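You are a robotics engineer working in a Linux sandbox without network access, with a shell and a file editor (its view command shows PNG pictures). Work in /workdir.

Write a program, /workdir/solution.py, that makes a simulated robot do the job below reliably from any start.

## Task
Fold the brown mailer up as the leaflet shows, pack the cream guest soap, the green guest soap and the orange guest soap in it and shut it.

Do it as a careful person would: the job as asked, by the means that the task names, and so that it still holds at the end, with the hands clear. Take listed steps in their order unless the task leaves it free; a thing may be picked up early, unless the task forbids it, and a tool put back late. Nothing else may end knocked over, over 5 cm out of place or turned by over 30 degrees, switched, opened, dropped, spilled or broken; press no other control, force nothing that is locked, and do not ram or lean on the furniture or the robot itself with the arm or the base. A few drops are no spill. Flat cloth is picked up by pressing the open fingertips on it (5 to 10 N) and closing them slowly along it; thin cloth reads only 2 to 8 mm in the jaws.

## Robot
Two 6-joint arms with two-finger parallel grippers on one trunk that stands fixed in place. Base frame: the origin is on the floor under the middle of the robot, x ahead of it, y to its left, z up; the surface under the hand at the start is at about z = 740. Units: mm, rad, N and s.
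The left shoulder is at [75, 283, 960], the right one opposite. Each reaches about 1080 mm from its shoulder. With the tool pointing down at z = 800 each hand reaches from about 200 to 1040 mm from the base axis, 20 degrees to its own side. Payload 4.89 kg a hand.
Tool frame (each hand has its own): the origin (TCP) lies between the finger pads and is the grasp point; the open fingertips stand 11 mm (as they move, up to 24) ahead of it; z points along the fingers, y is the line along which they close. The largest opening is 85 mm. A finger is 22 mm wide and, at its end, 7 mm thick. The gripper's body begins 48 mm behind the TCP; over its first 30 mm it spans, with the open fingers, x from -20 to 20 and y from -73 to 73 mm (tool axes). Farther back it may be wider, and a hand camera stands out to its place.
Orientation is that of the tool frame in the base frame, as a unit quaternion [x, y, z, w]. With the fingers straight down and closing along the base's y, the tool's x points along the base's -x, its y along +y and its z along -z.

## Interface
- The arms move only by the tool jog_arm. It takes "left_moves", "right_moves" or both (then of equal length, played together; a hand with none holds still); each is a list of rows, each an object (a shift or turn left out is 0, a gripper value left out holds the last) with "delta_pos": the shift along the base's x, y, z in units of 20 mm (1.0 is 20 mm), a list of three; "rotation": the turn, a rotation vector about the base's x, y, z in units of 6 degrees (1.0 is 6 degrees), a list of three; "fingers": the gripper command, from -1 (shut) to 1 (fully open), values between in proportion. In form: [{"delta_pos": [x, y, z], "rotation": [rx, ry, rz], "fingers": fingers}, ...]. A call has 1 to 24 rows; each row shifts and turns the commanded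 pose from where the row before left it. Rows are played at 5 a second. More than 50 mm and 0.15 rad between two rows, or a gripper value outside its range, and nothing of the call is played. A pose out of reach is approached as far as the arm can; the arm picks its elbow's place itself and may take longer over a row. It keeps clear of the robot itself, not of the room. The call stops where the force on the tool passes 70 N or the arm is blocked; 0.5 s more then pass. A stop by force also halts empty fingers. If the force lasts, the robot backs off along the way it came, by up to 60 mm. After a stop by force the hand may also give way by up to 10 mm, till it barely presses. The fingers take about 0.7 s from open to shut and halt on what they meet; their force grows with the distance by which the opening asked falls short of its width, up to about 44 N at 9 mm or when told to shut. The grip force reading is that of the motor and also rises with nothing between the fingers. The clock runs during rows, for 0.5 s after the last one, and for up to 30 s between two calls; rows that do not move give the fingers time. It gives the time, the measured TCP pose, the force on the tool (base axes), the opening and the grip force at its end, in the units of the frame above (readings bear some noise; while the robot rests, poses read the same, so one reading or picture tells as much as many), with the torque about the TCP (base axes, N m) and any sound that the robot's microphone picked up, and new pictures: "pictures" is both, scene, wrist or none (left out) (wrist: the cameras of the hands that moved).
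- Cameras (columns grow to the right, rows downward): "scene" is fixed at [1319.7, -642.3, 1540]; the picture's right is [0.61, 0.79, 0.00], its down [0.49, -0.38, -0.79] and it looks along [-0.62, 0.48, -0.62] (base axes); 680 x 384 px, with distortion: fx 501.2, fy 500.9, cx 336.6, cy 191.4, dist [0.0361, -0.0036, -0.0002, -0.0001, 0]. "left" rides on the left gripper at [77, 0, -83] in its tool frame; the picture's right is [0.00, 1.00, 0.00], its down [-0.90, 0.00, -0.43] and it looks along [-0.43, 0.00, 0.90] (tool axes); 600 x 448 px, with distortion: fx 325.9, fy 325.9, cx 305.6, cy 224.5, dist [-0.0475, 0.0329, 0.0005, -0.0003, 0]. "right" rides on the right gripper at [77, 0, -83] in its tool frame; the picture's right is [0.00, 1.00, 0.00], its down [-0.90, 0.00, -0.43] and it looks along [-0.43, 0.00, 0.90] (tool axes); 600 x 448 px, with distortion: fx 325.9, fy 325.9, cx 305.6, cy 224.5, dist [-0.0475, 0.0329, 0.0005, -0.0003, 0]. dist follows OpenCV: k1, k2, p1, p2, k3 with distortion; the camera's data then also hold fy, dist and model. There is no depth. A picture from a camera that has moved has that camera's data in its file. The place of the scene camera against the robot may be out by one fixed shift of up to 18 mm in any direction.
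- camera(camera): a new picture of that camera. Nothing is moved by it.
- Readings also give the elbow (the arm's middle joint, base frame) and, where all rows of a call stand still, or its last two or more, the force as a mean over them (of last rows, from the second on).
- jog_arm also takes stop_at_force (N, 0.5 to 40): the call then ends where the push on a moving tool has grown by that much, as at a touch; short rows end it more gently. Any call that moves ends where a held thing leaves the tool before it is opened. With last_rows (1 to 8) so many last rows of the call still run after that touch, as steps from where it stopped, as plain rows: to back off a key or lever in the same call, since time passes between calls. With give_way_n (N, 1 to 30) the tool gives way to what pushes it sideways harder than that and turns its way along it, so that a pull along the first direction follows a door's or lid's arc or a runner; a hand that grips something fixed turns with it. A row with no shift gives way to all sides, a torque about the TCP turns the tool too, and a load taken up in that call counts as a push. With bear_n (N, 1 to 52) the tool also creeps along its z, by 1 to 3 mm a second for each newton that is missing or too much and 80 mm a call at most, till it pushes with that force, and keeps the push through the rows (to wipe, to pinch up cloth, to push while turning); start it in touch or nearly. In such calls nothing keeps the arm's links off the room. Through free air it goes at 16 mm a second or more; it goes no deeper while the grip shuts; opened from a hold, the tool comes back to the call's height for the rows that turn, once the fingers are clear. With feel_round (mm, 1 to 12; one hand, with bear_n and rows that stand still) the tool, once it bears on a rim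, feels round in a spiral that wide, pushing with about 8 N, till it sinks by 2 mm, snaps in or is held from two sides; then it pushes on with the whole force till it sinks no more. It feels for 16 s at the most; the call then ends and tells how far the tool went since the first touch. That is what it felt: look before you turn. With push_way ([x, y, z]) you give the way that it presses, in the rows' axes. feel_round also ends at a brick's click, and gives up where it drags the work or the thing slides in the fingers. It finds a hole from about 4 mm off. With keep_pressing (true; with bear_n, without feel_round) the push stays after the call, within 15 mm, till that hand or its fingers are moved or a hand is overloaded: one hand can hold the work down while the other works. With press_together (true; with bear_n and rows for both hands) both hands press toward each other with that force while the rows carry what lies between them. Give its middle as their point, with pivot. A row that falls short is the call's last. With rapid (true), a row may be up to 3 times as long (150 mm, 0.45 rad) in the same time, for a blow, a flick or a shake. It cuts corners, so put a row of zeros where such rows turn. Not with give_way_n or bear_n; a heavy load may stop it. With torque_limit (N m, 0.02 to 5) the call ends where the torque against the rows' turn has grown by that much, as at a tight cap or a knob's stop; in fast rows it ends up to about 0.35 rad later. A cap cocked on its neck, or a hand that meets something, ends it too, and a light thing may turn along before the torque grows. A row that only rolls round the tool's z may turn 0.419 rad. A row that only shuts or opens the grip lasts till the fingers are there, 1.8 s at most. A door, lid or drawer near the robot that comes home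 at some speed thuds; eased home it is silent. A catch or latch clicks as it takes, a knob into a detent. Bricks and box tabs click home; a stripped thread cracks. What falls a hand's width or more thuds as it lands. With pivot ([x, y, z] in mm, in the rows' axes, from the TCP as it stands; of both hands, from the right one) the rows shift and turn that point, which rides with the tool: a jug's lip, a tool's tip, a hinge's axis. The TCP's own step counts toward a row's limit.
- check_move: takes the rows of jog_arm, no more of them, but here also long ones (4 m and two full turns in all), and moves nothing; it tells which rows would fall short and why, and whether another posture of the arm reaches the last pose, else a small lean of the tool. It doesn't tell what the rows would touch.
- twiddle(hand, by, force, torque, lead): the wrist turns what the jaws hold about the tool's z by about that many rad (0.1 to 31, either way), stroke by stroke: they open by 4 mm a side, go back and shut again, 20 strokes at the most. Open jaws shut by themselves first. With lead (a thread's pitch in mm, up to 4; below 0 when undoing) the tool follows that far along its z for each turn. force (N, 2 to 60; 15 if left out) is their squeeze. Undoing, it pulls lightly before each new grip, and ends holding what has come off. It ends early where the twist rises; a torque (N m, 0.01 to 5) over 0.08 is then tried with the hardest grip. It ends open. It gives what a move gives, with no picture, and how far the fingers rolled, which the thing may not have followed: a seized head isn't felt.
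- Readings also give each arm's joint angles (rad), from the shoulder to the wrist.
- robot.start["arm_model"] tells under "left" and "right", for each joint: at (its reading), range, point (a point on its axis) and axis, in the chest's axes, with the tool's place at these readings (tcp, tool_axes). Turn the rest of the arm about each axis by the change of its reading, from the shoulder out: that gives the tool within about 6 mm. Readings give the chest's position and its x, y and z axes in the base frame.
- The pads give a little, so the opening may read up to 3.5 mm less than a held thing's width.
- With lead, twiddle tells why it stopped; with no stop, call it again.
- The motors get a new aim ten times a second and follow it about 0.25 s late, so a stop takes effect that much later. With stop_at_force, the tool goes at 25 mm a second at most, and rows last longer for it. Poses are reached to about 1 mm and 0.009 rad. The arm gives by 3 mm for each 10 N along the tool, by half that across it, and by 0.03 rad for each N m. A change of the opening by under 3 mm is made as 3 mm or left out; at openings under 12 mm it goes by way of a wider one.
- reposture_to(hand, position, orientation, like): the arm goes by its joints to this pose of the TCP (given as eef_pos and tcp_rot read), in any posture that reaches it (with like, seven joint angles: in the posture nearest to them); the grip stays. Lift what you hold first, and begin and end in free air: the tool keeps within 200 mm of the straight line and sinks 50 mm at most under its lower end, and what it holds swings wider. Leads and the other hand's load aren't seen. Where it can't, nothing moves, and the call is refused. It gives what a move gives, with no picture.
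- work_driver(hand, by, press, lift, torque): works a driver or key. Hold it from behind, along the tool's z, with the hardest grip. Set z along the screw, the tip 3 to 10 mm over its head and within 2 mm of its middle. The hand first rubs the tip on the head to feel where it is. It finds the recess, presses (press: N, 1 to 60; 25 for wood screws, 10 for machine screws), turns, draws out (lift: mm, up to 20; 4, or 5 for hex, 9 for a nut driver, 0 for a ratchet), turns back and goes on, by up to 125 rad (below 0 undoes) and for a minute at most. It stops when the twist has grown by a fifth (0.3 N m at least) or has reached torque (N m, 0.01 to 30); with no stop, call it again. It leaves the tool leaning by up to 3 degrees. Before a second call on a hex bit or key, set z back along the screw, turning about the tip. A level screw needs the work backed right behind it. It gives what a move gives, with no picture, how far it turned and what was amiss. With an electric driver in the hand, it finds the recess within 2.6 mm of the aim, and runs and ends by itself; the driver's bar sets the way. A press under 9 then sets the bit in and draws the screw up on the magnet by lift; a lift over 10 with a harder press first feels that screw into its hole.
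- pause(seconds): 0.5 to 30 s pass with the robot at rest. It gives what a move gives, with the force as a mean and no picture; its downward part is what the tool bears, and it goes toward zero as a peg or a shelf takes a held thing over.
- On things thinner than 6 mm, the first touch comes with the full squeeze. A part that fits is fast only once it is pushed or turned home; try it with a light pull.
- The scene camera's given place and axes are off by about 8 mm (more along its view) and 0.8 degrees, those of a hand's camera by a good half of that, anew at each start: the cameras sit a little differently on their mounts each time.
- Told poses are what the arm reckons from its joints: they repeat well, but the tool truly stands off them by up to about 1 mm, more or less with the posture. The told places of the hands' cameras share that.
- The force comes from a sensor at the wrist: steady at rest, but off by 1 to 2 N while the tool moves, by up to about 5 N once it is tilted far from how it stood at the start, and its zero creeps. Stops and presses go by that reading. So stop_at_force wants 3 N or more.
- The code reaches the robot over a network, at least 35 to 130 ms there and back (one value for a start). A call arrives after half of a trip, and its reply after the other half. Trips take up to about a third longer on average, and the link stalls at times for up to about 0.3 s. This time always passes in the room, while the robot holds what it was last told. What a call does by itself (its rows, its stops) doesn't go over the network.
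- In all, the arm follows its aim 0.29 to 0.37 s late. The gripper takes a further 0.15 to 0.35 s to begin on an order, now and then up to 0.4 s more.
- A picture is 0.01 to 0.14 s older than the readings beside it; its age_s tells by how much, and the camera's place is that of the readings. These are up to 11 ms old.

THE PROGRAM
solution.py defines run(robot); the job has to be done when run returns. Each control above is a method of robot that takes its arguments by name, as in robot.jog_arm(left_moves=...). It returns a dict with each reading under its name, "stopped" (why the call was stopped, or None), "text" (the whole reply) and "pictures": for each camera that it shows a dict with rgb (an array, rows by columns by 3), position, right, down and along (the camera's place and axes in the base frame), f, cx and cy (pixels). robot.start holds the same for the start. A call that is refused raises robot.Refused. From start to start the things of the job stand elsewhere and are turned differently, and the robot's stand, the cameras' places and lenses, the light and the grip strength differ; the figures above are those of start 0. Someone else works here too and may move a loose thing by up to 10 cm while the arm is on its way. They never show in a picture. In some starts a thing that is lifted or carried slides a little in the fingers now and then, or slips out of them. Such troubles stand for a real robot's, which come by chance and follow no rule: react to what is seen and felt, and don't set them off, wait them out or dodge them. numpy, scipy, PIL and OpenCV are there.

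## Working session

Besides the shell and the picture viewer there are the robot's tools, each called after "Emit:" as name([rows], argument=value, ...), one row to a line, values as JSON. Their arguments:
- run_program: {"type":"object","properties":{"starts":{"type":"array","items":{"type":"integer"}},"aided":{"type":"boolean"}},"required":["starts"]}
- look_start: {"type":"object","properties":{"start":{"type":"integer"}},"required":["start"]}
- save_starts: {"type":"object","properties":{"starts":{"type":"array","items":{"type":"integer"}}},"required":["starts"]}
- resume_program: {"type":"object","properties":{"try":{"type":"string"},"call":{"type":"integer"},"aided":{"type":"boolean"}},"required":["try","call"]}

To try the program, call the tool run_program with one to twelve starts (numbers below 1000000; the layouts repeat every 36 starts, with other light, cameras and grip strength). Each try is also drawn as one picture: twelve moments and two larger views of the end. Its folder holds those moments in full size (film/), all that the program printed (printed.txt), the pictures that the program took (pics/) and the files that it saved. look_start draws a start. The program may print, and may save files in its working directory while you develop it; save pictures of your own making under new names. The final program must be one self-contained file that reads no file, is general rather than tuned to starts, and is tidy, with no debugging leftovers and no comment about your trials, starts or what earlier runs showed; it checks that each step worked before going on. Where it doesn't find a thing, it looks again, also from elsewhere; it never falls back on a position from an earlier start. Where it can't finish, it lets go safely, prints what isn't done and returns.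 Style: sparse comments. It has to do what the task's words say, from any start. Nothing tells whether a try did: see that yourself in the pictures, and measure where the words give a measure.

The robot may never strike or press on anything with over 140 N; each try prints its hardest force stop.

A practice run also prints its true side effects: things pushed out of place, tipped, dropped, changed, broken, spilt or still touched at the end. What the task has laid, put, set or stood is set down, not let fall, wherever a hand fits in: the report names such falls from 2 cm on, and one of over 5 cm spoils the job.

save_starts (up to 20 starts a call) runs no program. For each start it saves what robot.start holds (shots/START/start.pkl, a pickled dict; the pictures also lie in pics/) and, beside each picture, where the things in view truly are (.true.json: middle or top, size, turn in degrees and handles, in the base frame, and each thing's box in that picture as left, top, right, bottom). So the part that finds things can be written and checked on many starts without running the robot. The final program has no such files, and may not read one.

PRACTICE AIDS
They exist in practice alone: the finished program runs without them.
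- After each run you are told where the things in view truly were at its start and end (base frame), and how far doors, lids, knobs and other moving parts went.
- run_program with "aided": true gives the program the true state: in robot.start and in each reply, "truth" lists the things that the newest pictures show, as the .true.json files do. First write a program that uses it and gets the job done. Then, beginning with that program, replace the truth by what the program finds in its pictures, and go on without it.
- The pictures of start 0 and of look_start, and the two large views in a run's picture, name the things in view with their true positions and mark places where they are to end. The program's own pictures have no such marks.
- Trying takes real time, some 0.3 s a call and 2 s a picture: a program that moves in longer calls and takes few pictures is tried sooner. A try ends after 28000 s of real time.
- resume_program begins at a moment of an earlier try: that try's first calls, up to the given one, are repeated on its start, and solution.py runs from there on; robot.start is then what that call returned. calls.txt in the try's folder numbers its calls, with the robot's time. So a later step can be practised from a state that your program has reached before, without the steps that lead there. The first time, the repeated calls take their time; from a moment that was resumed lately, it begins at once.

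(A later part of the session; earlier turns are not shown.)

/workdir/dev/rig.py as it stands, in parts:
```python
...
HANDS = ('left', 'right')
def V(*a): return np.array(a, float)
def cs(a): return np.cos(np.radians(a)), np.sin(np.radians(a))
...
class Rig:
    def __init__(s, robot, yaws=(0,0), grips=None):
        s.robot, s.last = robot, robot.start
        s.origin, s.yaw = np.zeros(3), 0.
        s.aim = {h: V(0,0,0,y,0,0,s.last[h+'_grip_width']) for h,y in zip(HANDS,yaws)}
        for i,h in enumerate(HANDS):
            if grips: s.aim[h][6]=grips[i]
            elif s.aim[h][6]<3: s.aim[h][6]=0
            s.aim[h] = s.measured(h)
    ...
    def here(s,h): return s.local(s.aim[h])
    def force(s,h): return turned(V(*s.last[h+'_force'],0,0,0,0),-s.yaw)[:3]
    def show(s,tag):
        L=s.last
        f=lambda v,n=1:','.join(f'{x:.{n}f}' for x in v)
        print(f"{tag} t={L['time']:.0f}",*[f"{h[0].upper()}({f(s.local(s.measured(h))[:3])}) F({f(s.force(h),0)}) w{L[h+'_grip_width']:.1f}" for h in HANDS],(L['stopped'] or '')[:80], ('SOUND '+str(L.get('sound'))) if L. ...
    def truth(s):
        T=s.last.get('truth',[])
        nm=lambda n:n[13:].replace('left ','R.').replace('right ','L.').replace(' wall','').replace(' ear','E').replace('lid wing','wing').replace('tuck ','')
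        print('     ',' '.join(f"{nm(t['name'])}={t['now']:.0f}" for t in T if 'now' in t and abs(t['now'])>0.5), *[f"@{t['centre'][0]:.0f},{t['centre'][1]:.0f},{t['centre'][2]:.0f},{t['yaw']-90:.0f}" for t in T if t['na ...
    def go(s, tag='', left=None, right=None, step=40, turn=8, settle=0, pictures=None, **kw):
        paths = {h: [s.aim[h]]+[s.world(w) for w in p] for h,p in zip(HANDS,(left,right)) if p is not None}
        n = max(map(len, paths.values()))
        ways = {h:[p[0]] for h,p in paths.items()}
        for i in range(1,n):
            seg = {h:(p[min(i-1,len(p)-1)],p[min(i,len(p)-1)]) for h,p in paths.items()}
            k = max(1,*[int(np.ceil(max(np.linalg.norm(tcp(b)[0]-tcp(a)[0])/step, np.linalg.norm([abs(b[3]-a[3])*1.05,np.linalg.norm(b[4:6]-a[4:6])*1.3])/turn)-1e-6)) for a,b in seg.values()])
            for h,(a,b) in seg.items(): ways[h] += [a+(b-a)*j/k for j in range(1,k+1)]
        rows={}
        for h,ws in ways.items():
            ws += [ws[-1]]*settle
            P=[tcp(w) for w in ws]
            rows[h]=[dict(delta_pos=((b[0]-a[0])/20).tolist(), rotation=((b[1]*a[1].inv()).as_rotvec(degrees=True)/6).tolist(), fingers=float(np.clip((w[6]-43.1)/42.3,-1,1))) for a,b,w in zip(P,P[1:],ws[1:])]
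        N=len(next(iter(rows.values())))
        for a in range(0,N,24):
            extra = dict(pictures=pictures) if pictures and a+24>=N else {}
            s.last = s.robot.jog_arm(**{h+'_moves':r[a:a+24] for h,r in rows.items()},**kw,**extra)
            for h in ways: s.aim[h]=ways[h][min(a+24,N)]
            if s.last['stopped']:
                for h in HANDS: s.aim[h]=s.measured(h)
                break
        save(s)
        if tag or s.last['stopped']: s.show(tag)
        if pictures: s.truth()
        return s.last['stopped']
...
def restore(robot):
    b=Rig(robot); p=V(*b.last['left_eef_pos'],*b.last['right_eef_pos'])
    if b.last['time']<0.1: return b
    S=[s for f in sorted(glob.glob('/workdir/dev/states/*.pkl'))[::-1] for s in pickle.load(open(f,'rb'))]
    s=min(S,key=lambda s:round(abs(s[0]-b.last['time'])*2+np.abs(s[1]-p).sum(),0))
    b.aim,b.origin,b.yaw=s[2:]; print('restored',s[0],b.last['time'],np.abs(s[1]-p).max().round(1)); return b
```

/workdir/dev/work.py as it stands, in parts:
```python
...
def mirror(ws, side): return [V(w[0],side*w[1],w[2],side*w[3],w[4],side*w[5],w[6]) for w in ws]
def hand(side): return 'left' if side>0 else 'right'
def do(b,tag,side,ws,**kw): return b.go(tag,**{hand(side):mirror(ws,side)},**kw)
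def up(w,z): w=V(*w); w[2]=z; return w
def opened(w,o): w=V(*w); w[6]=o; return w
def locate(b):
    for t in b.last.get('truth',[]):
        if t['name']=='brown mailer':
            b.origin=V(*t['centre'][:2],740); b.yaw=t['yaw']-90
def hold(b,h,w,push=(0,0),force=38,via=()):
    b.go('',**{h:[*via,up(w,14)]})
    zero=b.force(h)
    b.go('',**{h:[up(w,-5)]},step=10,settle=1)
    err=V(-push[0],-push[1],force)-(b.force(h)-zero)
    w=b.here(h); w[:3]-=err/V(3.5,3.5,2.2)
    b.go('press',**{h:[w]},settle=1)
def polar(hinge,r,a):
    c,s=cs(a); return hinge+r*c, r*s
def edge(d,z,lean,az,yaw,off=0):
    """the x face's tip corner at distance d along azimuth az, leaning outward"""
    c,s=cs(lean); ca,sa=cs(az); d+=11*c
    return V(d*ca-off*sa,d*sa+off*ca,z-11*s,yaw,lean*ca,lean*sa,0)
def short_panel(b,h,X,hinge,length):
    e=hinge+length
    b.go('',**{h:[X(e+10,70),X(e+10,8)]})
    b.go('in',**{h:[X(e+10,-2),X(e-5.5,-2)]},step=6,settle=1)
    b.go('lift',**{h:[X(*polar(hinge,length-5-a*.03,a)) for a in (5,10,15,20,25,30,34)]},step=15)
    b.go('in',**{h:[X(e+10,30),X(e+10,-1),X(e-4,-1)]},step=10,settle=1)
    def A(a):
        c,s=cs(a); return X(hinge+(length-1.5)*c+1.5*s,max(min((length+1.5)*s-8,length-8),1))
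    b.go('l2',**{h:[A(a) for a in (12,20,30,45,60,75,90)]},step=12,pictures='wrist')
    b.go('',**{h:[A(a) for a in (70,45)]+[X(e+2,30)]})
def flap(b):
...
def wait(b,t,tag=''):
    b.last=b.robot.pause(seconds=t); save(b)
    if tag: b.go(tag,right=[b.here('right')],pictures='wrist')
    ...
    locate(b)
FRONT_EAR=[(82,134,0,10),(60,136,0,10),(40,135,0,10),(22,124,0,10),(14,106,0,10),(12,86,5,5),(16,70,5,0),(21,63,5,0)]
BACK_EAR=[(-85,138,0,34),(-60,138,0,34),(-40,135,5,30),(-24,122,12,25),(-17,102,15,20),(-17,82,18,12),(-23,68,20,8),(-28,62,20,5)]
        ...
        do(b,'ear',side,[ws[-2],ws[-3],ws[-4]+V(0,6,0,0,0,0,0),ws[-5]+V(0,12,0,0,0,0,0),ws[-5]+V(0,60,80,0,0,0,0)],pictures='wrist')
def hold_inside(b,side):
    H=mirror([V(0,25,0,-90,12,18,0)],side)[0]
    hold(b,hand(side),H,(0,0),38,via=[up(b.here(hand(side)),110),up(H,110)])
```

```bash
cd /workdir; python3 - <<'E'
s=open('dev/work.py').read()
a=s.index("FRONT_EAR="); c=s.index("def hold_inside")
s=s[:a]+'''FRONT_EAR=[(92,134,14,0,10),(60,136,14,0,10),(40,135,14,0,10),(22,124,12,0,10),(16,106,12,0,10),(15,86,10,5,5),(16,70,9,5,0),(19,65,9,5,0)]
BACK_EAR=[(-92,138,16,0,34),(-60,138,16,0,34),(-40,135,16,5,30),(-24,122,15,12,25),(-19,102,14,15,20),(-19,82,12,18,12),(-23,68,11,20,8),(-27,62,11,20,5)]
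def ears(b,side):
    for P in (BACK_EAR,FRONT_EAR):
        ws=[V(x,y,z,-150,lx,ly,0) for x,y,z,lx,ly in P]
        do(b,'',side,[ws[0]+V(0,60,80,0,0,0,0),ws[0]+V(0,40,10,0,0,0,0),ws[0]])
        do(b,'ear',side,ws[1:],step=15,pictures='wrist')
        wait(b,7)
        do(b,'ear',side,[ws[-2],ws[-3],ws[-4]+V(0,6,0,0,0,0,0),ws[-4]+V(0,40,0,0,0,0,0),ws[-4]+V(0,80,80,0,0,0,0)],step=20,pictures='wrist')
def hold_chain(b,side):
    H=mirror([V(0,178,0,-90,0,20,76)],side)[0]
    hold(b,hand(side),H,(0,0),45,via=[up(H,100)])
'''+s[c:]
open('dev/work.py','w').write(s)
E
cat > solution.py <<'E'
import sys; sys.path.insert(0,'/workdir/dev')
from work import *
def run(robot):
    b=restore(robot); locate(b)
    b.go('',right=[(-150,-200,250,150,0,-30,0)])
    ears(b,-1)
    b.go('',left=[up(b.here('left'),100),(-60,220,100,-150,0,30,0)])
    hold_chain(b,-1)
    ears(b,1)
    b.go('',left=[(0,220,150,-150,0,10,0)],pictures='both')
E
```

```text
(no output)
```

Emit:
resume_program(try="029_start33", call=51, aided=true)

```text
start 33: the program ran to its end; ended at 211 s after 22 calls; force stops 0; side effects: parcel left inner is still touched; picture: runs/030_start33/film.png
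truly, at the start (base frame, mm): brown mailer middle [892.0, -267.0, 741.0], turned 89.0 degrees; cream guest soap middle [958.0, 118.0, 755.0], turned 77.0 degrees; brown mailer inside top [888.0, -267.0, 743.0], turned 89.0 degrees; green guest soap middle [886.0, 137.0, 755.0], turned 72.0 degrees; orange guest soap middle [815.0, 156.0, 755.0], turned 76.0 degrees; brown mailer tuck flap middle [650.0, -264.0, 741.0], turned to -0.0 degrees (shut 90.0, open 0.0); brown mailer lid middle [728.0, -265.0, 741.0], turned to -0.0 degrees (shut 90.0, open 0.0); brown mailer left lid wing middle [725.0, -372.0, 741.0], turned to 0.0 degrees (shut 90.0, open 0.0); guest soap tray middle [886.0, 137.0, 746.0], turned 75.0 degrees; brown mailer right lid wing middle [728.0, -159.0, 741.0], turned to 0.0 degrees (shut 90.0, open 0.0); brown mailer back wall middle [809.0, -266.0, 741.0], turned to -0.0 degrees (shut 90.0, open 0.0); brown mailer left back ear middle [809.0, -386.0, 741.0], turned to 0.0 degrees (shut 90.0, open 0.0); brown mailer right back ear middle [812.0, -147.0, 741.0], turned to 0.0 degrees (shut 90.0, open 0.0)
truly, at the end (base frame, mm): brown mailer middle [576.0, -65.0, 742.0], turned 90.0 degrees; cream guest soap middle [958.0, 118.0, 755.0], turned 77.0 degrees; brown mailer inside top [572.0, -65.0, 743.0], turned 90.0 degrees; green guest soap middle [886.0, 137.0, 755.0], turned 72.0 degrees; orange guest soap middle [815.0, 156.0, 755.0], turned 76.0 degrees; brown mailer left inner wall middle [576.0, -249.0, 741.0], turned to 0.7 degrees (shut 90.0, open 0.0); brown mailer left wall top middle [576.0, -220.0, 741.0], turned to -0.7 degrees (shut 90.0, open 0.0); brown mailer left outer wall middle [576.0, -190.0, 742.0], turned to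 -0.0 degrees (shut 90.0, open 0.0); brown mailer left front ear middle [612.0, -162.0, 770.0], turned to 85.1 degrees (shut 90.0, open 0.0); brown mailer left back ear middle [542.0, -160.0, 769.0], turned to 90.1 degrees (shut 90.0, open 0.0); brown mailer left lid wing middle [510.0, -172.0, 850.0], turned to 0.2 degrees (shut 90.0, open 0.0); brown mailer right lid wing middle [509.0, 41.0, 850.0], turned to -0.7 degrees (shut 90.0, open 0.0); brown mailer right inner wall middle [575.0, 119.0, 742.0], turned to 0.7 degrees (shut 90.0, open 0.0); brown mailer right wall top middle [576.0, 90.0, 742.0], turned to -0.8 degrees (shut 90.0, open 0.0); brown mailer back wall middle [517.0, -65.0, 768.0], turned to 84.4 degrees (shut 90.0, open 0.0); brown mailer front wall middle [637.0, -65.0, 767.0], turned to 81.1 degrees (shut 90.0, open 0.0)
truly, parts that move: brown mailer tuck flap turns from 90 (shut) to 0 (open) degrees: -0 at the start, -0 to 90.6 on the way, 25.4 at the end; brown mailer lid turns from 90 (shut) to 0 (open) degrees: -0 at the start, -0.9 to 10 on the way, 1.1 at the end; brown mailer left lid wing turns from 90 (shut) to 0 (open) degrees: 0 at the start, 0 to 0.2 on the way, 0.2 at the end; brown mailer right lid wing turns from 90 (shut) to 0 (open) degrees: 0 at the start, -0.8 to 0.8 on the way, -0.7 at the end; brown mailer back wall turns from 90 (shut) to 0 (open) degrees: -0 at the start, -0 to 148.1 on the way, 84.4 at the end; brown mailer left back ear turns from 90 (shut) to 0 (open) degrees: 0 at the start, -27.8 to 153.3 on the way, 90.1 at the end; brown mailer right back ear turns from 90 (shut) to 0 (open) degrees: 0 at the start, -27.8 to 152.6 on the way, 89.9 at the end; brown mailer left front ear turns from 90 (shut) to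 0 (open) degrees: 0.2 at the start, -34.4 to 144.7 on the way, 85.1 at the end
restored 127.4 127.4 0.2
ear t=138 L(0.9,176.4,2.6) F(-5,1,45) w82.0 R(-28.5,-64.5,10.7) F(1,-1,-0) w0.0  
      L.inner=1 R.backE=153 L.wall top=-1 back=85 L.frontE=-16 L.backE=-12 R.frontE=-16 @576,-65,742,0
ear t=149 L(0.9,176.4,2.6) F(-4,1,44) w82.0 R(-20.6,-183.7,93.3) F(0,0,-0) w0.0  
      L.inner=1 L.wall top=-1 L.frontE=-16 L.backE=-12 R.backE=90 L.wing=-1 @576,-65,742,0
ear t=155 L(0.8,176.4,2.6) F(-4,1,44) w82.0 R(17.1,-67.2,8.1) F(-0,-1,0) w0.0  
      L.inner=1 R.frontE=145 L.wall top=-1 R.backE=90 front=84 L.frontE=-16 L.backE=-12 back=84 @576,-65,742,0
ear t=165 L(0.8,176.3,2.6) F(-4,1,44) w82.0 R(14.4,-188.5,91.3) F(-0,0,-0) w0.0  
      L.inner=1 L.wall top=-1 L.frontE=-16 L.backE=-12 R.frontE=85 L.wing=-1 @576,-65,742,0
 t=166 L(-1.6,173.6,60.8) F(-2,1,-0) w74.8 R(15.4,-188.0,91.1) F(-0,0,-1) w0.0 stopped in row 3 (left hand): the held thing left the tool; the commanded pose i 
press t=174 L(-2.5,174.0,61.7) F(-1,1,0) w74.8 R(-0.5,-177.2,3.1) F(-5,3,44) w82.9  
ear t=183 L(-27.6,61.6,10.9) F(0,1,0) w0.0 R(-0.2,-177.5,3.5) F(-4,3,44) w82.0  
      R.inner=1 L.backE=153 R.wall top=-1 back=86 R.frontE=85 R.backE=90 L.wing=-1 L.wall top=-1 front=80 @576,-65,742,0
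ear t=194 L(-19.5,182.4,94.4) F(-2,0,1) w0.0 R(-0.1,-177.5,3.5) F(-4,3,45) w82.0  
      R.inner=1 R.wall top=-1 R.frontE=85 R.backE=90 L.wing=-1 L.inner=1 L.wall top=-1 L.backE=90 @576,-65,742,0
ear t=199 L(18.4,65.5,9.3) F(-1,1,1) w0.0 R(-0.1,-177.6,3.4) F(-4,3,45) w82.0  
      R.inner=1 L.frontE=146 R.wall top=-1 L.backE=90 front=83 R.frontE=85 R.backE=90 L.wall top=-1 back=84 @576,-65,742,0
ear t=210 L(15.4,186.3,92.2) F(-1,0,0) w0.0 R(-0.1,-177.6,3.4) F(-4,3,45) w82.0  
      R.inner=1 R.wall top=-1 R.frontE=85 R.backE=90 L.inner=1 L.wing=-1 L.wall top=-1 L.frontE=86 @576,-65,742,0
      R.inner=1 R.wall top=-1 R.frontE=85 R.backE=90 L.wing=-1 L.inner=1 L.wall top=-1 back=84 front=81 @576,-65,742,0
```

```bash
cd /workdir; tail -1 runs/030_start33/calls.txt; python3 - <<'E'
s=open('dev/work.py').read()
a=s.index("def hold_inside")
s=s[:a]+'''def let_go(b,h,z=100):
    w=up(b.here(h),z)
    for i in range(3):
        if not b.go('',**{h:[w]}): break
def hold_inside(b,side):
    H=mirror([V(0,35,0,-90,10,18,0)],side)[0]
    hold(b,hand(side),H,(0,0),35,via=[opened(up(b.here(hand(side)),110),0),up(H,110)])
def lift_side(b,side):
    h=hand(side); X=lambda d,z,l=0:edge(d,z,l,90,-90)
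    do(b,'',side,[X(220,100),X(216,10)]); f0=b.force(h)
    do(b,'',side,[X(216,-3)],step=7,settle=1); z0=-3+(b.force(h)-f0)[2]/2.2+0.3
    do(b,'in',side,[X(216,z0),X(206,z0)],step=5,settle=1)
    d=206+((b.force(h)-f0)[1]*side-8)/3.5
    do(b,'in',side,[X(d,z0)],settle=1); print('z0',z0,'d',d)
    P=lambda a:X(*(V(*polar(98,d-98-a*.05,a))+V(0,z0)))
    do(b,'lift',side,[P(a) for a in (3,6,9,12)],step=15,pictures='wrist')
    do(b,'lift',side,[P(a) for a in (16,20,24,28)],step=15,pictures='wrist')
    wait(b,5)
    do(b,'off',side,[X(222,50)],pictures='wrist')
'''
open('dev/work.py','w').write(s)
E
cat > solution.py <<'E'
import sys; sys.path.insert(0,'/workdir/dev')
from work import *
def run(robot):
    b=restore(robot); locate(b)
    let_go(b,'right'); hold_inside(b,-1); lift_side(b,1)
E
```

```text
73 211.0 s jog_arm
```

Emit:
resume_program(try="030_start33", call=73, aided=true)

```text
start 33: the program ran to its end; ended at 235 s after 13 calls; force stops 0; side effects: parcel is still touched; picture: runs/031_start33/film.png
truly, at the start (base frame, mm): brown mailer middle [892.0, -267.0, 741.0], turned 89.0 degrees; cream guest soap middle [958.0, 118.0, 755.0], turned 77.0 degrees; brown mailer inside top [888.0, -267.0, 743.0], turned 89.0 degrees; green guest soap middle [886.0, 137.0, 755.0], turned 72.0 degrees; orange guest soap middle [815.0, 156.0, 755.0], turned 76.0 degrees; brown mailer tuck flap middle [650.0, -264.0, 741.0], turned to -0.0 degrees (shut 90.0, open 0.0); brown mailer lid middle [728.0, -265.0, 741.0], turned to -0.0 degrees (shut 90.0, open 0.0); brown mailer left lid wing middle [725.0, -372.0, 741.0], turned to 0.0 degrees (shut 90.0, open 0.0); guest soap tray middle [886.0, 137.0, 746.0], turned 75.0 degrees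; brown mailer right lid wing middle [728.0, -159.0, 741.0], turned to 0.0 degrees (shut 90.0, open 0.0); brown mailer back wall middle [809.0, -266.0, 741.0], turned to -0.0 degrees (shut 90.0, open 0.0); brown mailer left back ear middle [809.0, -386.0, 741.0], turned to 0.0 degrees (shut 90.0, open 0.0); brown mailer right back ear middle [812.0, -147.0, 741.0], turned to 0.0 degrees (shut 90.0, open 0.0)
truly, at the end (base frame, mm): brown mailer middle [576.0, -65.0, 741.0], turned 90.0 degrees; cream guest soap middle [958.0, 118.0, 755.0], turned 77.0 degrees; brown mailer inside top [572.0, -65.0, 743.0], turned 90.0 degrees; green guest soap middle [886.0, 137.0, 755.0], turned 72.0 degrees; orange guest soap middle [815.0, 156.0, 755.0], turned 76.0 degrees; brown mailer left front ear middle [613.0, -162.0, 770.0], turned to 85.1 degrees (shut 90.0, open 0.0); brown mailer left back ear middle [542.0, -160.0, 769.0], turned to 90.1 degrees (shut 90.0, open 0.0); brown mailer front wall middle [637.0, -65.0, 767.0], turned to 81.1 degrees (shut 90.0, open 0.0); brown mailer back wall middle [517.0, -65.0, 768.0], turned to 84.4 degrees (shut 90.0, open 0.0); brown mailer left outer wall middle [577.0, -190.0, 742.0], turned to 0.1 degrees (shut 90.0, open 0.0); brown mailer right inner wall middle [576.0, 119.0, 742.0], turned to -0.1 degrees (shut 90.0, open 0.0); brown mailer right wall top middle [576.0, 90.0, 742.0], turned to -0.2 degrees (shut 90.0, open 0.0); brown mailer left wall top middle [577.0, -220.0, 742.0], turned to -0.6 degrees (shut 90.0, open 0.0); brown mailer lid middle [510.0, -65.0, 849.0], turned to 1.0 degrees (shut 90.0, open 0.0); brown mailer left lid wing middle [511.0, -172.0, 850.0], turned to 0.2 degrees (shut 90.0, open 0.0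); brown mailer right outer wall middle [576.0, 60.0, 742.0], turned to 0.7 degrees (shut 90.0, open 0.0)
truly, parts that move: brown mailer tuck flap turns from 90 (shut) to 0 (open) degrees: -0 at the start, -0 to 25.4 on the way, 25.4 at the end; brown mailer lid turns from 90 (shut) to 0 (open) degrees: -0 at the start, -0 to 1.1 on the way, 1 at the end; brown mailer left lid wing turns from 90 (shut) to 0 (open) degrees: 0 at the start, 0 to 0.2 on the way, 0.2 at the end; brown mailer right lid wing turns from 90 (shut) to 0 (open) degrees: 0 at the start, -0.8 to 0 on the way, -0.7 at the end; brown mailer back wall turns from 90 (shut) to 0 (open) degrees: -0 at the start, -0 to 87.5 on the way, 84.4 at the end; brown mailer left back ear turns from 90 (shut) to 0 (open) degrees: 0 at the start, -12.4 to 153.3 on the way, 90.1 at the end; brown mailer right back ear turns from 90 (shut) to 0 (open) degrees: 0 at the start, -12.4 to 152.6 on the way, 89.9 at the end; brown mailer right inner wall turns from 90 (shut) to 0 (open) degrees: 0.9 at the start, -0.1 to 7.6 on the way, -0.1 at the end
restored 211.0 211.0 0.1
 t=212 L(0.1,220.0,149.8) F(0,0,0) w0.0 R(-2.0,-177.3,71.2) F(-0,-0,-0) w74.8 stopped in row 3 (right hand): the held thing left the tool; the commanded pose  
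press t=218 L(-0.4,220.1,150.3) F(-1,1,0) w0.0 R(-0.3,-35.6,5.7) F(-6,-1,35) w0.0  
in t=224 L(-0.2,219.7,-0.1) F(-0,6,0) w0.0 R(-0.2,-35.6,5.7) F(-5,-1,35) w0.0  
in t=225 L(-0.2,219.7,-0.0) F(0,9,0) w0.0 R(-0.1,-35.6,5.7) F(-5,-1,35) w0.0  
z0 -0.2 d 205.65714285714284
lift t=226 L(-0.3,216.8,22.4) F(0,7,1) w0.0 R(-0.1,-35.7,5.7) F(-5,-1,35) w0.0  
      L.inner=8 R.frontE=85 R.backE=90 front=81 L.wall top=8 back=84 L.outer=4 R.wall top=-1 lid=1 @576,-65,741,0
lift t=228 L(-0.2,202.9,50.0) F(0,0,0) w0.0 R(-0.1,-35.7,5.7) F(-5,-1,35) w0.0  
      R.frontE=85 R.backE=90 front=81 back=84 L.outer=1 R.wall top=-1 lid=1 L.frontE=86 @576,-65,741,0
off t=235 L(-0.2,233.7,50.8) F(-0,0,0) w0.0 R(0.2,-35.7,5.7) F(-5,-1,34) w0.0  
      R.frontE=85 R.backE=90 front=81 back=84 R.wall top=-1 lid=1 L.outer=1 @576,-65,741,0
```

```bash
cd /workdir
cat runs/031_start33/calls.txt | sed -n 74,82p | tr '\n' ';'; python3 - <<'E'
s=open('dev/work.py').read()
a=s.index("def lift_side")
s=s[:a]+'''def jaws(inner,outer,z,lean=0):
    return V((inner+outer)/2*0,(inner+outer)/2,z,-180,0,lean,outer-inner)
def lift_side(b,side):
    h=hand(side); X=lambda d,z:mirror([edge(d,z,0,90,-90)],side)[0]
    short_panel(b,h,X,154.5,53.5)
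    b.go('',**{h:[X(215,80)]})
    do(b,'',side,[jaws(140,210,80),jaws(140,210,28)],pictures='wrist')
    do(b,'pinch',side,[jaws(143,180,28),jaws(146,165,28),jaws(154.5,154.5,28)],settle=4,pictures='wrist')
    def P(a):
        c,s=cs(a); y=98+53*c+3.5*(1-a/90); return jaws(y,y,28+53*s+3*a/90)
    do(b,'raise',side,[P(a) for a in (15,30,45)],step=12,pictures='wrist')
    do(b,'raise',side,[P(a) for a in (60,75,92)],step=12,pictures='wrist')
    wait(b,6)
    do(b,'open',side,[jaws(80,130,82)],settle=3)
    do(b,'off',side,[jaws(95,145,125)],pictures='wrist')
def roll_side(b,side):
    do(b,'',side,[jaws(175,220,125),jaws(175,220,78)])
    do(b,'roll',side,[jaws(105,150,80),jaws(75,120,82)],step=15,pictures='wrist')
    do(b,'roll',side,[jaws(66,111,70),jaws(62,107,58)],step=8,pictures='wrist')
    do(b,'roll',side,[jaws(58,103,45),jaws(56,101,38)],step=6,pictures='wrist')
    do(b,'roll',side,[jaws(65,100,29)],step=4,settle=2,pictures='wrist')
    do(b,'roll',side,[jaws(78,100,22)],step=4,settle=2,pictures='wrist')
    do(b,'click',side,[jaws(91.5,97.5,22)],step=4,settle=4,pictures='wrist')
    do(b,'open',side,[jaws(75,114,22)],settle=3)
    do(b,'off',side,[jaws(75,114,110)],pictures='both')
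'''
open('dev/work.py','w').write(s)
E
cat > solution.py <<'E'
import sys; sys.path.insert(0,'/workdir/dev')
from work import *
def run(robot):
    b=restore(robot)
    lift_side(b,1); roll_side(b,1)
E
```

```text
74 212.1 s jog_arm;75 213.0 s jog_arm;76 215.3 s jog_arm;77 216.7 s jog_arm;78 217.8 s jog_arm;79 221.0 s jog_arm;80 222.3 s jog_arm;81 223.8 s jog_arm;82 225.0 s jog_arm;
```

Emit:
resume_program(try="031_start33", call=78, aided=true)

```text
start 33: the program ran to its end; ended at 267 s after 23 calls; force stops 0; side effects: parcel is still touched; picture: runs/032_start33/film.png
truly, at the start (base frame, mm): brown mailer middle [892.0, -267.0, 741.0], turned 89.0 degrees; cream guest soap middle [958.0, 118.0, 755.0], turned 77.0 degrees; brown mailer inside top [888.0, -267.0, 743.0], turned 89.0 degrees; green guest soap middle [886.0, 137.0, 755.0], turned 72.0 degrees; orange guest soap middle [815.0, 156.0, 755.0], turned 76.0 degrees; brown mailer tuck flap middle [650.0, -264.0, 741.0], turned to -0.0 degrees (shut 90.0, open 0.0); brown mailer lid middle [728.0, -265.0, 741.0], turned to -0.0 degrees (shut 90.0, open 0.0); brown mailer left lid wing middle [725.0, -372.0, 741.0], turned to 0.0 degrees (shut 90.0, open 0.0); guest soap tray middle [886.0, 137.0, 746.0], turned 75.0 degrees; brown mailer right lid wing middle [728.0, -159.0, 741.0], turned to 0.0 degrees (shut 90.0, open 0.0); brown mailer back wall middle [809.0, -266.0, 741.0], turned to -0.0 degrees (shut 90.0, open 0.0); brown mailer left back ear middle [809.0, -386.0, 741.0], turned to 0.0 degrees (shut 90.0, open 0.0); brown mailer right back ear middle [812.0, -147.0, 741.0], turned to 0.0 degrees (shut 90.0, open 0.0)
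truly, at the end (base frame, mm): brown mailer middle [577.0, -66.0, 741.0], turned 90.0 degrees; cream guest soap middle [958.0, 118.0, 755.0], turned 77.0 degrees; brown mailer inside top [573.0, -66.0, 743.0], turned 90.0 degrees; green guest soap middle [886.0, 137.0, 755.0], turned 72.0 degrees; orange guest soap middle [815.0, 156.0, 755.0], turned 76.0 degrees; brown mailer left front ear middle [613.0, -163.0, 770.0], turned to 85.0 degrees (shut 90.0, open 0.0); brown mailer left back ear middle [543.0, -161.0, 769.0], turned to 90.0 degrees (shut 90.0, open 0.0); brown mailer right lid wing middle [510.0, 40.0, 850.0], turned to -0.7 degrees (shut 90.0, open 0.0); brown mailer front wall middle [637.0, -65.0, 767.0], turned to 81.1 degrees (shut 90.0, open 0.0); brown mailer back wall middle [518.0, -66.0, 768.0], turned to 84.2 degrees (shut 90.0, open 0.0); brown mailer left outer wall middle [577.0, -191.0, 742.0], turned to 0.2 degrees (shut 90.0, open 0.0); brown mailer right front ear middle [612.0, 31.0, 770.0], turned to 86.1 degrees (shut 90.0, open 0.0); brown mailer right back ear middle [542.0, 29.0, 769.0], turned to 90.0 degrees (shut 90.0, open 0.0); brown mailer left wall top middle [577.0, -220.0, 742.0], turned to -0.6 degrees (shut 90.0, open 0.0); brown mailer lid middle [510.0, -66.0, 849.0], turned to 0.9 degrees (shut 90.0, open 0.0); brown mailer tuck flap middle [514.0, -66.0, 925.0], turned to 25.5 degrees (shut 90.0, open 0.0)
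truly, parts that move: brown mailer tuck flap turns from 90 (shut) to 0 (open) degrees: -0 at the start, -0 to 25.5 on the way, 25.5 at the end; brown mailer lid turns from 90 (shut) to 0 (open) degrees: -0 at the start, -0 to 1 on the way, 0.9 at the end; brown mailer left lid wing turns from 90 (shut) to 0 (open) degrees: 0 at the start, 0 to 0.2 on the way, 0.2 at the end; brown mailer right lid wing turns from 90 (shut) to 0 (open) degrees: 0 at the start, -0.7 to 0 on the way, -0.7 at the end; brown mailer back wall turns from 90 (shut) to 0 (open) degrees: -0 at the start, -0 to 84.4 on the way, 84.2 at the end; brown mailer left back ear turns from 90 (shut) to 0 (open) degrees: 0 at the start, 0 to 90.1 on the way, 90 at the end; brown mailer right back ear turns from 90 (shut) to 0 (open) degrees: 0 at the start, 0 to 90 on the way, 90 at the end; brown mailer left inner wall turns from 90 (shut) to 0 (open) degrees: 0.7 at the start, 0.6 to 0.7 on the way, 0.6 at the end
ntE=86 L.backE=90 L.wing=-1 @576,-66,741,0
      L.inner=35 L.wall top=2 R.frontE=85 R.backE=90 L.outer=1 front=81 back=84 L.frontE=86 L.backE=90 lid=1 @576,-66,741,0
pinch t=239 L(-0.4,154.7,28.0) F(0,1,0) w0.0 R(0.3,-36.3,5.7) F(-3,-3,35) w0.0  
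      L.inner=35 L.wall top=2 R.frontE=85 R.backE=90 front=81 L.frontE=86 L.backE=90 back=84 L.wing=-1 @576,-66,741,0
raise t=241 L(-0.6,137.5,67.0) F(0,1,1) w0.0 R(0.3,-36.2,5.7) F(-3,-3,35) w0.0  
      R.frontE=85 R.backE=90 front=81 L.wing=-1 back=84 L.frontE=86 L.backE=90 L.inner=35 L.wall top=2 @577,-66,741,0
raise t=243 L(-0.6,96.2,84.2) F(0,1,0) w0.0 R(0.4,-36.2,5.7) F(-3,-2,35) w0.0  
      R.frontE=85 R.backE=90 L.wing=-1 front=81 back=84 L.backE=90 L.frontE=86 lid=1 R.wall top=-1 @577,-66,741,0
open t=251 L(-0.7,105.2,82.3) F(0,0,2) w49.3 R(0.5,-36.1,5.7) F(-3,-3,35) w0.0  
off t=252 L(-0.6,119.9,125.2) F(0,1,0) w49.3 R(0.5,-36.1,5.7) F(-2,-3,34) w0.0  
      R.frontE=85 R.backE=90 front=81 back=84 L.wing=-1 lid=1 R.wall top=-1 L.frontE=86 L.backE=90 @577,-66,741,0
roll t=256 L(-0.3,97.2,82.0) F(-0,1,0) w44.0 R(0.5,-36.1,5.7) F(-2,-2,35) w0.0  
      R.frontE=85 R.backE=90 L.wing=-1 front=81 back=84 L.frontE=86 L.backE=90 R.wall top=-1 lid=1 @577,-66,741,0
roll t=257 L(-0.5,84.6,58.2) F(0,0,0) w44.0 R(0.5,-36.1,5.7) F(-2,-2,35) w0.0  
      L.backE=90 R.frontE=85 L.frontE=86 R.backE=90 front=81 L.wing=-1 back=84 L.wall top=2 lid=1 @577,-66,741,0
roll t=259 L(-0.2,78.9,38.1) F(-0,1,1) w44.0 R(0.5,-36.1,5.7) F(-2,-2,35) w0.0  
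      L.backE=90 L.frontE=86 R.frontE=85 R.backE=90 front=81 back=84 L.wing=-1 L.wall top=2 L.inner=35 @577,-66,741,0
roll t=261 L(-0.7,82.3,29.5) F(0,0,1) w34.4 R(0.6,-36.0,5.7) F(-2,-2,35) w0.0  
      L.backE=90 L.frontE=86 R.frontE=85 R.backE=90 front=81 back=84 L.wall top=2 L.wing=-1 L.inner=35 @577,-66,741,0
roll t=262 L(-0.4,88.6,22.5) F(0,0,1) w20.7 R(0.6,-36.0,5.7) F(-2,-2,35) w0.0  
      L.backE=90 L.frontE=86 R.frontE=85 R.backE=90 front=81 back=84 L.wall top=2 L.wing=-1 L.inner=35 @577,-66,741,0
click t=264 L(-0.4,94.6,22.3) F(0,1,1) w5.9 R(0.6,-36.0,5.7) F(-2,-2,35) w0.0  
      L.backE=90 L.frontE=88 R.frontE=85 R.backE=90 front=81 L.wall top=2 back=84 L.inner=35 L.wing=-1 @577,-66,741,0
open t=266 L(-0.4,94.1,22.3) F(-0,1,0) w38.9 R(0.6,-36.0,5.7) F(-2,-2,35) w0.0  
off t=267 L(-0.6,94.3,110.1) F(-0,0,1) w38.9 R(0.6,-36.0,5.8) F(-2,-2,34) w0.0  
      R.frontE=85 R.backE=90 L.wing=-1 front=81 back=84 L.frontE=86 L.backE=90 R.wall top=-1 lid=1 flap=26 @577,-66,741,0
```

```bash
cd /workdir; head -12 runs/032_start33/printed.txt | cut -c1-130; python3 - <<'E'
s=open('dev/rig.py').read()
s=s.replace("""if 'now' in t and abs(t['now'])>0.5)""","""if 'now' in t and abs(t['now']-s.seen.get(t['name'],0))>1.5 and not s.seen.update({t['name']:t['now']}))""")
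s=s.replace("s.origin, s.yaw = np.zeros(3), 0.","s.origin, s.yaw, s.seen = np.zeros(3), 0., {}")
s=s.replace("""for h in HANDS],(L['stopped']""","""for h in s.moved],(L['stopped']""").replace("        n = max(map(len, paths.values()))","        n = max(map(len, paths.values())); s.moved=list(paths)")
s=s.replace("        print('     ',","        print('   ',").replace("""('SOUND '+str(L.get('sound'))) if L.get('sound') else '')""","""' '.join(l for l in L['text'].splitlines() if 'sound' in l.lower() or 'click' in l.lower())[:80],end='' if pics else '\\n')""").replace("def show(s,tag):","def show(s,tag,pics=None):").replace("s.show(tag)","s.show(tag,pictures)")
open('dev/rig.py','w').write(s)
s=open('dev/work.py').read()
s=s.replace("def short_panel(b,h,X,hinge,length):","def short_panel(b,h,X,hinge,length,more=(),dwell=0):")
s=s.replace("""(12,20,30,45,60,75,90)]},step=12,pictures='wrist')
    b.go('',**{h:[A(a) for a in (70,45)]+[X(e+2,30)]})""","""(12,20,30,45,60,75,90,*more)]},step=12,pictures='wrist')
    if dwell: wait(b,dwell)
    b.go('',**{h:[A(a) for a in (90,70,45)]+[X(e+2,30)]})""")
s=s.replace("""return X(hinge+(length-1.5)*c+1.5*s,max(min((length+1.5)*s-8,length-8),1))""","""r=length-1.5 if a<=90 else length-8
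        return X(hinge+r*c+1.5*s,max(min((length+1.5)*s-8,length-8),1) if a<=90 else 1.5+r*s)""")
s=s.replace("short_panel(b,h,X,154.5,53.5)","short_panel(b,h,X,158,50,(110,),4)")
s=s.replace("[jaws(140,210,80),jaws(140,210,28)]","[jaws(140,205,80),jaws(140,205,22)]").replace("[jaws(143,180,28),jaws(146,165,28),jaws(154.5,154.5,28)]","[jaws(143,180,24),jaws(148,168,26),jaws(158,158,28)]")
s=s.replace("y=98+53*c+3.5*(1-a/90); return jaws(y,y,28+53*s+3*a/90)","y=98+60*c; return jaws(y,y,28+60*s)")
open('dev/work.py','w').write(s)
E
```

```text
restored 217.8 217.8 0.1
in t=223 L(-0.4,219.4,-0.6) F(-1,19,4) w0.0 R(-0.0,-36.1,5.7) F(-4,-3,35) w0.0  
lift t=225 L(-0.0,209.3,29.9) F(-3,16,8) w0.0 R(0.1,-36.4,5.7) F(-3,-4,35) w0.0  
in t=228 L(-0.2,218.4,-0.7) F(-0,12,3) w0.0 R(0.1,-36.4,5.7) F(-4,-4,35) w0.0  
l2 t=230 L(-0.8,166.6,46.0) F(0,3,2) w0.0 R(0.2,-36.4,5.7) F(-3,-3,34) w0.0  
      L.inner=75 R.frontE=85 R.backE=90 L.wall top=14 front=81 back=84 L.outer=5 L.frontE=86 L.backE=90 L.wing=-1 @576,-66,741,0
      L.inner=35 L.wall top=2 R.frontE=85 R.backE=90 L.outer=1 front=81 back=84 L.frontE=86 L.backE=90 lid=1 @576,-66,741,0
pinch t=239 L(-0.4,154.7,28.0) F(0,1,0) w0.0 R(0.3,-36.3,5.7) F(-3,-3,35) w0.0  
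      L.inner=35 L.wall top=2 R.frontE=85 R.backE=90 front=81 L.frontE=86 L.backE=90 back=84 L.wing=-1 @576,-66,741,0
raise t=241 L(-0.6,137.5,67.0) F(0,1,1) w0.0 R(0.3,-36.2,5.7) F(-3,-3,35) w0.0  
      R.frontE=85 R.backE=90 front=81 L.wing=-1 back=84 L.frontE=86 L.backE=90 L.inner=35 L.wall top=2 @577,-66,741,0
raise t=243 L(-0.6,96.2,84.2) F(0,1,0) w0.0 R(0.4,-36.2,5.7) F(-3,-2,35) w0.0  
```

Emit:
resume_program(try="031_start33", call=78, aided=true)

```text
start 33: the program ran to its end; ended at 274 s after 24 calls; force stops 0; side effects: parcel is still touched; picture: runs/033_start33/film.png
truly, at the start (base frame, mm): brown mailer middle [892.0, -267.0, 741.0], turned 89.0 degrees; cream guest soap middle [958.0, 118.0, 755.0], turned 77.0 degrees; brown mailer inside top [888.0, -267.0, 743.0], turned 89.0 degrees; green guest soap middle [886.0, 137.0, 755.0], turned 72.0 degrees; orange guest soap middle [815.0, 156.0, 755.0], turned 76.0 degrees; brown mailer tuck flap middle [650.0, -264.0, 741.0], turned to -0.0 degrees (shut 90.0, open 0.0); brown mailer lid middle [728.0, -265.0, 741.0], turned to -0.0 degrees (shut 90.0, open 0.0); brown mailer left lid wing middle [725.0, -372.0, 741.0], turned to 0.0 degrees (shut 90.0, open 0.0); guest soap tray middle [886.0, 137.0, 746.0], turned 75.0 degrees; brown mailer right lid wing middle [728.0, -159.0, 741.0], turned to 0.0 degrees (shut 90.0, open 0.0); brown mailer back wall middle [809.0, -266.0, 741.0], turned to -0.0 degrees (shut 90.0, open 0.0); brown mailer left back ear middle [809.0, -386.0, 741.0], turned to 0.0 degrees (shut 90.0, open 0.0); brown mailer right back ear middle [812.0, -147.0, 741.0], turned to 0.0 degrees (shut 90.0, open 0.0)
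truly, at the end (base frame, mm): brown mailer middle [577.0, -66.0, 741.0], turned 90.0 degrees; cream guest soap middle [958.0, 118.0, 755.0], turned 77.0 degrees; brown mailer inside top [573.0, -66.0, 743.0], turned 90.0 degrees; green guest soap middle [886.0, 137.0, 755.0], turned 72.0 degrees; orange guest soap middle [815.0, 156.0, 755.0], turned 76.0 degrees; brown mailer left front ear middle [613.0, -163.0, 770.0], turned to 85.0 degrees (shut 90.0, open 0.0); brown mailer left back ear middle [543.0, -161.0, 769.0], turned to 90.0 degrees (shut 90.0, open 0.0); brown mailer right lid wing middle [510.0, 40.0, 850.0], turned to -0.7 degrees (shut 90.0, open 0.0); brown mailer front wall middle [637.0, -65.0, 767.0], turned to 81.8 degrees (shut 90.0, open 0.0); brown mailer right inner wall middle [576.0, 45.0, 803.0], turned to 72.6 degrees (shut 90.0, open 0.0); brown mailer back wall middle [518.0, -66.0, 768.0], turned to 84.5 degrees (shut 90.0, open 0.0); brown mailer left outer wall middle [577.0, -191.0, 742.0], turned to 0.2 degrees (shut 90.0, open 0.0); brown mailer right wall top middle [576.0, 66.0, 787.0], turned to 24.2 degrees (shut 90.0, open 0.0); brown mailer right back ear middle [542.0, 29.0, 769.0], turned to 89.8 degrees (shut 90.0, open 0.0); brown mailer right front ear middle [612.0, 31.0, 770.0], turned to 86.1 degrees (shut 90.0, open 0.0); brown mailer right outer wall middle [576.0, 49.0, 763.0], turned to 52.0 degrees (shut 90.0, open 0.0)
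truly, parts that move: brown mailer tuck flap turns from 90 (shut) to 0 (open) degrees: -0 at the start, -0 to -0 on the way, -0 at the end; brown mailer lid turns from 90 (shut) to 0 (open) degrees: -0 at the start, -0 to 1 on the way, 0.9 at the end; brown mailer left lid wing turns from 90 (shut) to 0 (open) degrees: 0 at the start, 0 to 0.2 on the way, 0.2 at the end; brown mailer right lid wing turns from 90 (shut) to 0 (open) degrees: 0 at the start, -0.7 to 0 on the way, -0.7 at the end; brown mailer back wall turns from 90 (shut) to 0 (open) degrees: -0 at the start, -0 to 84.5 on the way, 84.5 at the end; brown mailer left back ear turns from 90 (shut) to 0 (open) degrees: 0 at the start, 0 to 90.1 on the way, 90 at the end; brown mailer right back ear turns from 90 (shut) to 0 (open) degrees: 0 at the start, 0 to 93.4 on the way, 89.8 at the end; brown mailer left front ear turns from 90 (shut) to 0 (open) degrees: 85.1 at the start, 85 to 85.1 on the way, 85 at the end
restored 217.8 217.8 0.1
in t=223 L(-0.2,219.3,-0.6) F(-1,19,4) w0.0  
lift t=225 L(0.0,211.3,28.0) F(-3,19,9) w0.0  
in t=228 L(-0.2,218.9,-0.6) F(0,12,2) w0.0  
l2 t=231 L(-0.8,155.0,41.6) F(-0,3,1) w0.0      L.inner=94 L.wall top=12 R.frontE=85 R.backE=90 L.outer=6 front=81 back=84 L.frontE=86 L.backE=90 @576,-66,741,0
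    L.inner=53 L.wall top=1 L.outer=1 @577,-66,741,0
pinch t=244 L(-0.9,157.3,28.9) F(-1,3,2) w2.8      L.inner=83 L.wall top=6 @577,-66,741,0
raise t=246 L(-0.6,139.8,70.0) F(-1,3,-0) w2.8      L.inner=44 L.wall top=2 L.outer=45 @577,-66,741,0
raise t=248 L(-0.5,96.6,87.5) F(0,5,0) w2.8      L.inner=2 L.wall top=-2 L.outer=91 L.frontE=92 L.backE=92 @577,-66,741,0
open t=257 L(-0.2,104.3,82.1) F(0,2,1) w49.6  
off t=258 L(-0.9,119.2,125.1) F(-0,1,0) w49.6      L.inner=26 L.wall top=1 L.frontE=86 @577,-66,741,0
roll t=262 L(-0.3,96.6,82.7) F(0,2,0) w44.8      L.inner=47 L.wall top=6 L.backE=90 L.frontE=90 @577,-66,741,0
roll t=263 L(-0.2,83.6,58.9) F(1,2,2) w44.8      L.inner=82 L.wall top=12 @577,-66,741,0
roll t=265 L(-0.4,77.9,38.7) F(0,1,2) w44.8      L.inner=108 L.wall top=10 @577,-66,741,0
roll t=267 L(-0.1,82.1,30.5) F(1,2,4) w33.3      L.inner=126 @577,-66,741,0
roll t=269 L(-0.0,89.4,24.8) F(-0,5,8) w18.5      L.wall top=30 L.inner=130 @577,-66,741,0
click t=271 L(-0.9,93.5,21.9) F(-2,-2,0) w10.4      L.wall top=53 L.inner=124 @577,-66,741,0
open t=273 L(-0.3,93.9,22.7) F(1,0,2) w38.4  
off t=274 L(-0.4,93.9,110.5) F(0,1,0) w38.4      L.inner=73 L.wall top=24 L.frontE=86 L.outer=52 @577,-66,741,0
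```

```bash
cd /workdir; tail -12 runs/033_start33/calls.txt | tr '\n' ';'; python3 - <<'E'
s=open('dev/work.py').read()
a=s.index("def roll_side")
s=s[:a]+'''def roll_side(b,side):
    shut=lambda y,z:jaws(y,y,z)
    do(b,'',side,[shut(185,125),shut(185,68)])
    do(b,'top',side,[shut(125,68),shut(104,67)],step=15,pictures='wrist')
    do(b,'top',side,[shut(96,64),shut(92,58)],step=4,pictures='wrist')
    do(b,'top',side,[shut(92,46)],step=4,settle=1,pictures='wrist')
    wait(b,6)
    do(b,'top',side,[shut(92,46)],pictures='wrist')
    do(b,'up',side,[shut(92,60)])
    do(b,'open',side,[jaws(84,104,60),jaws(78,120,60),jaws(75,135,60)],settle=2,pictures='wrist')
    do(b,'roll',side,[jaws(75,135,44)],step=6,pictures='wrist')
    do(b,'roll',side,[jaws(60,102,40)],step=6,settle=2,pictures='wrist')
    do(b,'roll',side,[jaws(65,100,29)],step=4,settle=2,pictures='wrist')
    do(b,'roll',side,[jaws(78,100,22)],step=4,settle=2,pictures='wrist')
    do(b,'click',side,[jaws(91.5,97.5,22)],step=4,settle=4,pictures='wrist')
    do(b,'open',side,[jaws(75,114,22)],settle=3)
    do(b,'off',side,[jaws(75,114,110)],pictures='both')
'''
open('dev/work.py','w').write(s)
E
cat > solution.py <<'E'
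import sys; sys.path.insert(0,'/workdir/dev')
from work import *
def run(robot):
    b=restore(robot)
    roll_side(b,1)
E
```

```text
91 254.4 s pause;92 256.6 s jog_arm;93 257.7 s jog_arm;94 259.3 s jog_arm;95 261.6 s jog_arm;96 263.1 s jog_arm;97 264.9 s jog_arm;98 266.6 s jog_arm;99 269.2 s jog_arm;100 271.4 s jog_arm;101 272.9 s jog_arm;102 274.3 s jog_arm;
```

Emit:
resume_program(try="033_start33", call=93, aided=true)

```text
start 33: the program ran to its end; ended at 287 s after 15 calls; force stops 0; side effects: parcel is still touched; picture: runs/034_start33/film.png
truly, at the start (base frame, mm): brown mailer middle [892.0, -267.0, 741.0], turned 89.0 degrees; cream guest soap middle [958.0, 118.0, 755.0], turned 77.0 degrees; brown mailer inside top [888.0, -267.0, 743.0], turned 89.0 degrees; green guest soap middle [886.0, 137.0, 755.0], turned 72.0 degrees; orange guest soap middle [815.0, 156.0, 755.0], turned 76.0 degrees; brown mailer tuck flap middle [650.0, -264.0, 741.0], turned to -0.0 degrees (shut 90.0, open 0.0); brown mailer lid middle [728.0, -265.0, 741.0], turned to -0.0 degrees (shut 90.0, open 0.0); brown mailer left lid wing middle [725.0, -372.0, 741.0], turned to 0.0 degrees (shut 90.0, open 0.0); guest soap tray middle [886.0, 137.0, 746.0], turned 75.0 degrees; brown mailer right lid wing middle [728.0, -159.0, 741.0], turned to 0.0 degrees (shut 90.0, open 0.0); brown mailer back wall middle [809.0, -266.0, 741.0], turned to -0.0 degrees (shut 90.0, open 0.0); brown mailer left back ear middle [809.0, -386.0, 741.0], turned to 0.0 degrees (shut 90.0, open 0.0); brown mailer right back ear middle [812.0, -147.0, 741.0], turned to 0.0 degrees (shut 90.0, open 0.0)
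truly, at the end (base frame, mm): brown mailer middle [577.0, -66.0, 741.0], turned 90.0 degrees; cream guest soap middle [958.0, 118.0, 755.0], turned 77.0 degrees; brown mailer inside top [573.0, -66.0, 743.0], turned 90.0 degrees; green guest soap middle [886.0, 137.0, 755.0], turned 72.0 degrees; orange guest soap middle [815.0, 156.0, 755.0], turned 76.0 degrees; brown mailer left front ear middle [612.0, -163.0, 769.0], turned to 85.0 degrees (shut 90.0, open 0.0); brown mailer left back ear middle [543.0, -161.0, 769.0], turned to 90.0 degrees (shut 90.0, open 0.0); brown mailer right lid wing middle [510.0, 40.0, 850.0], turned to -0.7 degrees (shut 90.0, open 0.0); brown mailer front wall middle [636.0, -65.0, 768.0], turned to 84.2 degrees (shut 90.0, open 0.0); brown mailer right inner wall middle [577.0, 41.0, 803.0], turned to 47.8 degrees (shut 90.0, open 0.0); brown mailer back wall middle [518.0, -66.0, 768.0], turned to 84.5 degrees (shut 90.0, open 0.0); brown mailer left outer wall middle [577.0, -191.0, 742.0], turned to 0.2 degrees (shut 90.0, open 0.0); brown mailer right wall top middle [577.0, 64.0, 787.0], turned to 49.1 degrees (shut 90.0, open 0.0); brown mailer right back ear middle [542.0, 30.0, 769.0], turned to 88.1 degrees (shut 90.0, open 0.0); brown mailer right front ear middle [611.0, 31.0, 769.0], turned to 86.1 degrees (shut 90.0, open 0.0); brown mailer right outer wall middle [577.0, 49.0, 763.0], turned to 52.3 degrees (shut 90.0, open 0.0)
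truly, parts that move: brown mailer tuck flap turns from 90 (shut) to 0 (open) degrees: -0 at the start, -0 to -0 on the way, -0 at the end; brown mailer lid turns from 90 (shut) to 0 (open) degrees: -0 at the start, -0 to 1 on the way, 0.9 at the end; brown mailer left lid wing turns from 90 (shut) to 0 (open) degrees: 0 at the start, 0 to 0.2 on the way, 0.2 at the end; brown mailer right lid wing turns from 90 (shut) to 0 (open) degrees: 0 at the start, -0.7 to 0 on the way, -0.7 at the end; brown mailer back wall turns from 90 (shut) to 0 (open) degrees: -0 at the start, -0 to 84.6 on the way, 84.5 at the end; brown mailer left back ear turns from 90 (shut) to 0 (open) degrees: 0 at the start, 0 to 90.1 on the way, 90 at the end; brown mailer right back ear turns from 90 (shut) to 0 (open) degrees: 0 at the start, 0 to 118.1 on the way, 88.1 at the end; brown mailer left front ear turns from 90 (shut) to 0 (open) degrees: 85.1 at the start, 85 to 85.1 on the way, 85 at the end
restored 257.7 257.7 0.2
top t=261 L(-0.6,103.6,67.8) F(0,2,2) w0.0      L.inner=35 L.wall top=3 R.frontE=85 R.backE=90 L.outer=87 front=81 L.backE=90 L.frontE=89 back=84 @577,-66,741,0
top t=263 L(-0.5,91.9,62.2) F(-0,5,9) w0.0      L.wall top=14 L.inner=60 L.outer=92 L.frontE=105 L.backE=118 @577,-66,741,0
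top t=264 L(-0.2,89.0,56.2) F(-4,0,22) w0.0      L.wall top=70 L.inner=40 L.outer=90 L.backE=90 L.frontE=93 @577,-66,741,0
top t=272 L(-0.0,89.4,54.3) F(-2,0,18) w0.0      L.wall top=87 L.inner=34 front=84 @577,-66,741,0
up t=273 L(-0.8,91.4,60.1) F(0,1,2) w0.0  
open t=275 L(-0.5,104.2,60.7) F(0,1,2) w59.6      L.wall top=58 L.inner=37 L.outer=82 L.frontE=88 @577,-66,741,0
roll t=276 L(-0.6,103.8,45.5) F(0,0,4) w59.6      L.wall top=67 L.inner=56 @577,-66,741,0
roll t=278 L(-0.6,80.0,40.7) F(1,1,1) w42.0      L.inner=50 L.outer=88 @577,-66,741,0
roll t=281 L(-0.4,82.0,30.0) F(2,2,2) w33.9      L.wall top=77 L.inner=58 L.outer=90 L.frontE=90 @577,-66,741,0
roll t=282 L(-0.7,88.4,23.8) F(0,3,4) w21.3      L.wall top=86 L.inner=72 L.backE=92 @577,-66,741,0
click t=284 L(-0.5,92.3,24.2) F(-1,-1,5) w14.8      L.wall top=77 L.inner=93 L.outer=89 L.backE=89 @577,-66,741,0
open t=286 L(-0.6,93.2,22.4) F(-0,-2,0) w39.2  
off t=287 L(-0.3,93.4,110.1) F(0,0,1) w38.9      L.inner=48 L.wall top=49 L.frontE=86 L.outer=52 @577,-66,741,0
```

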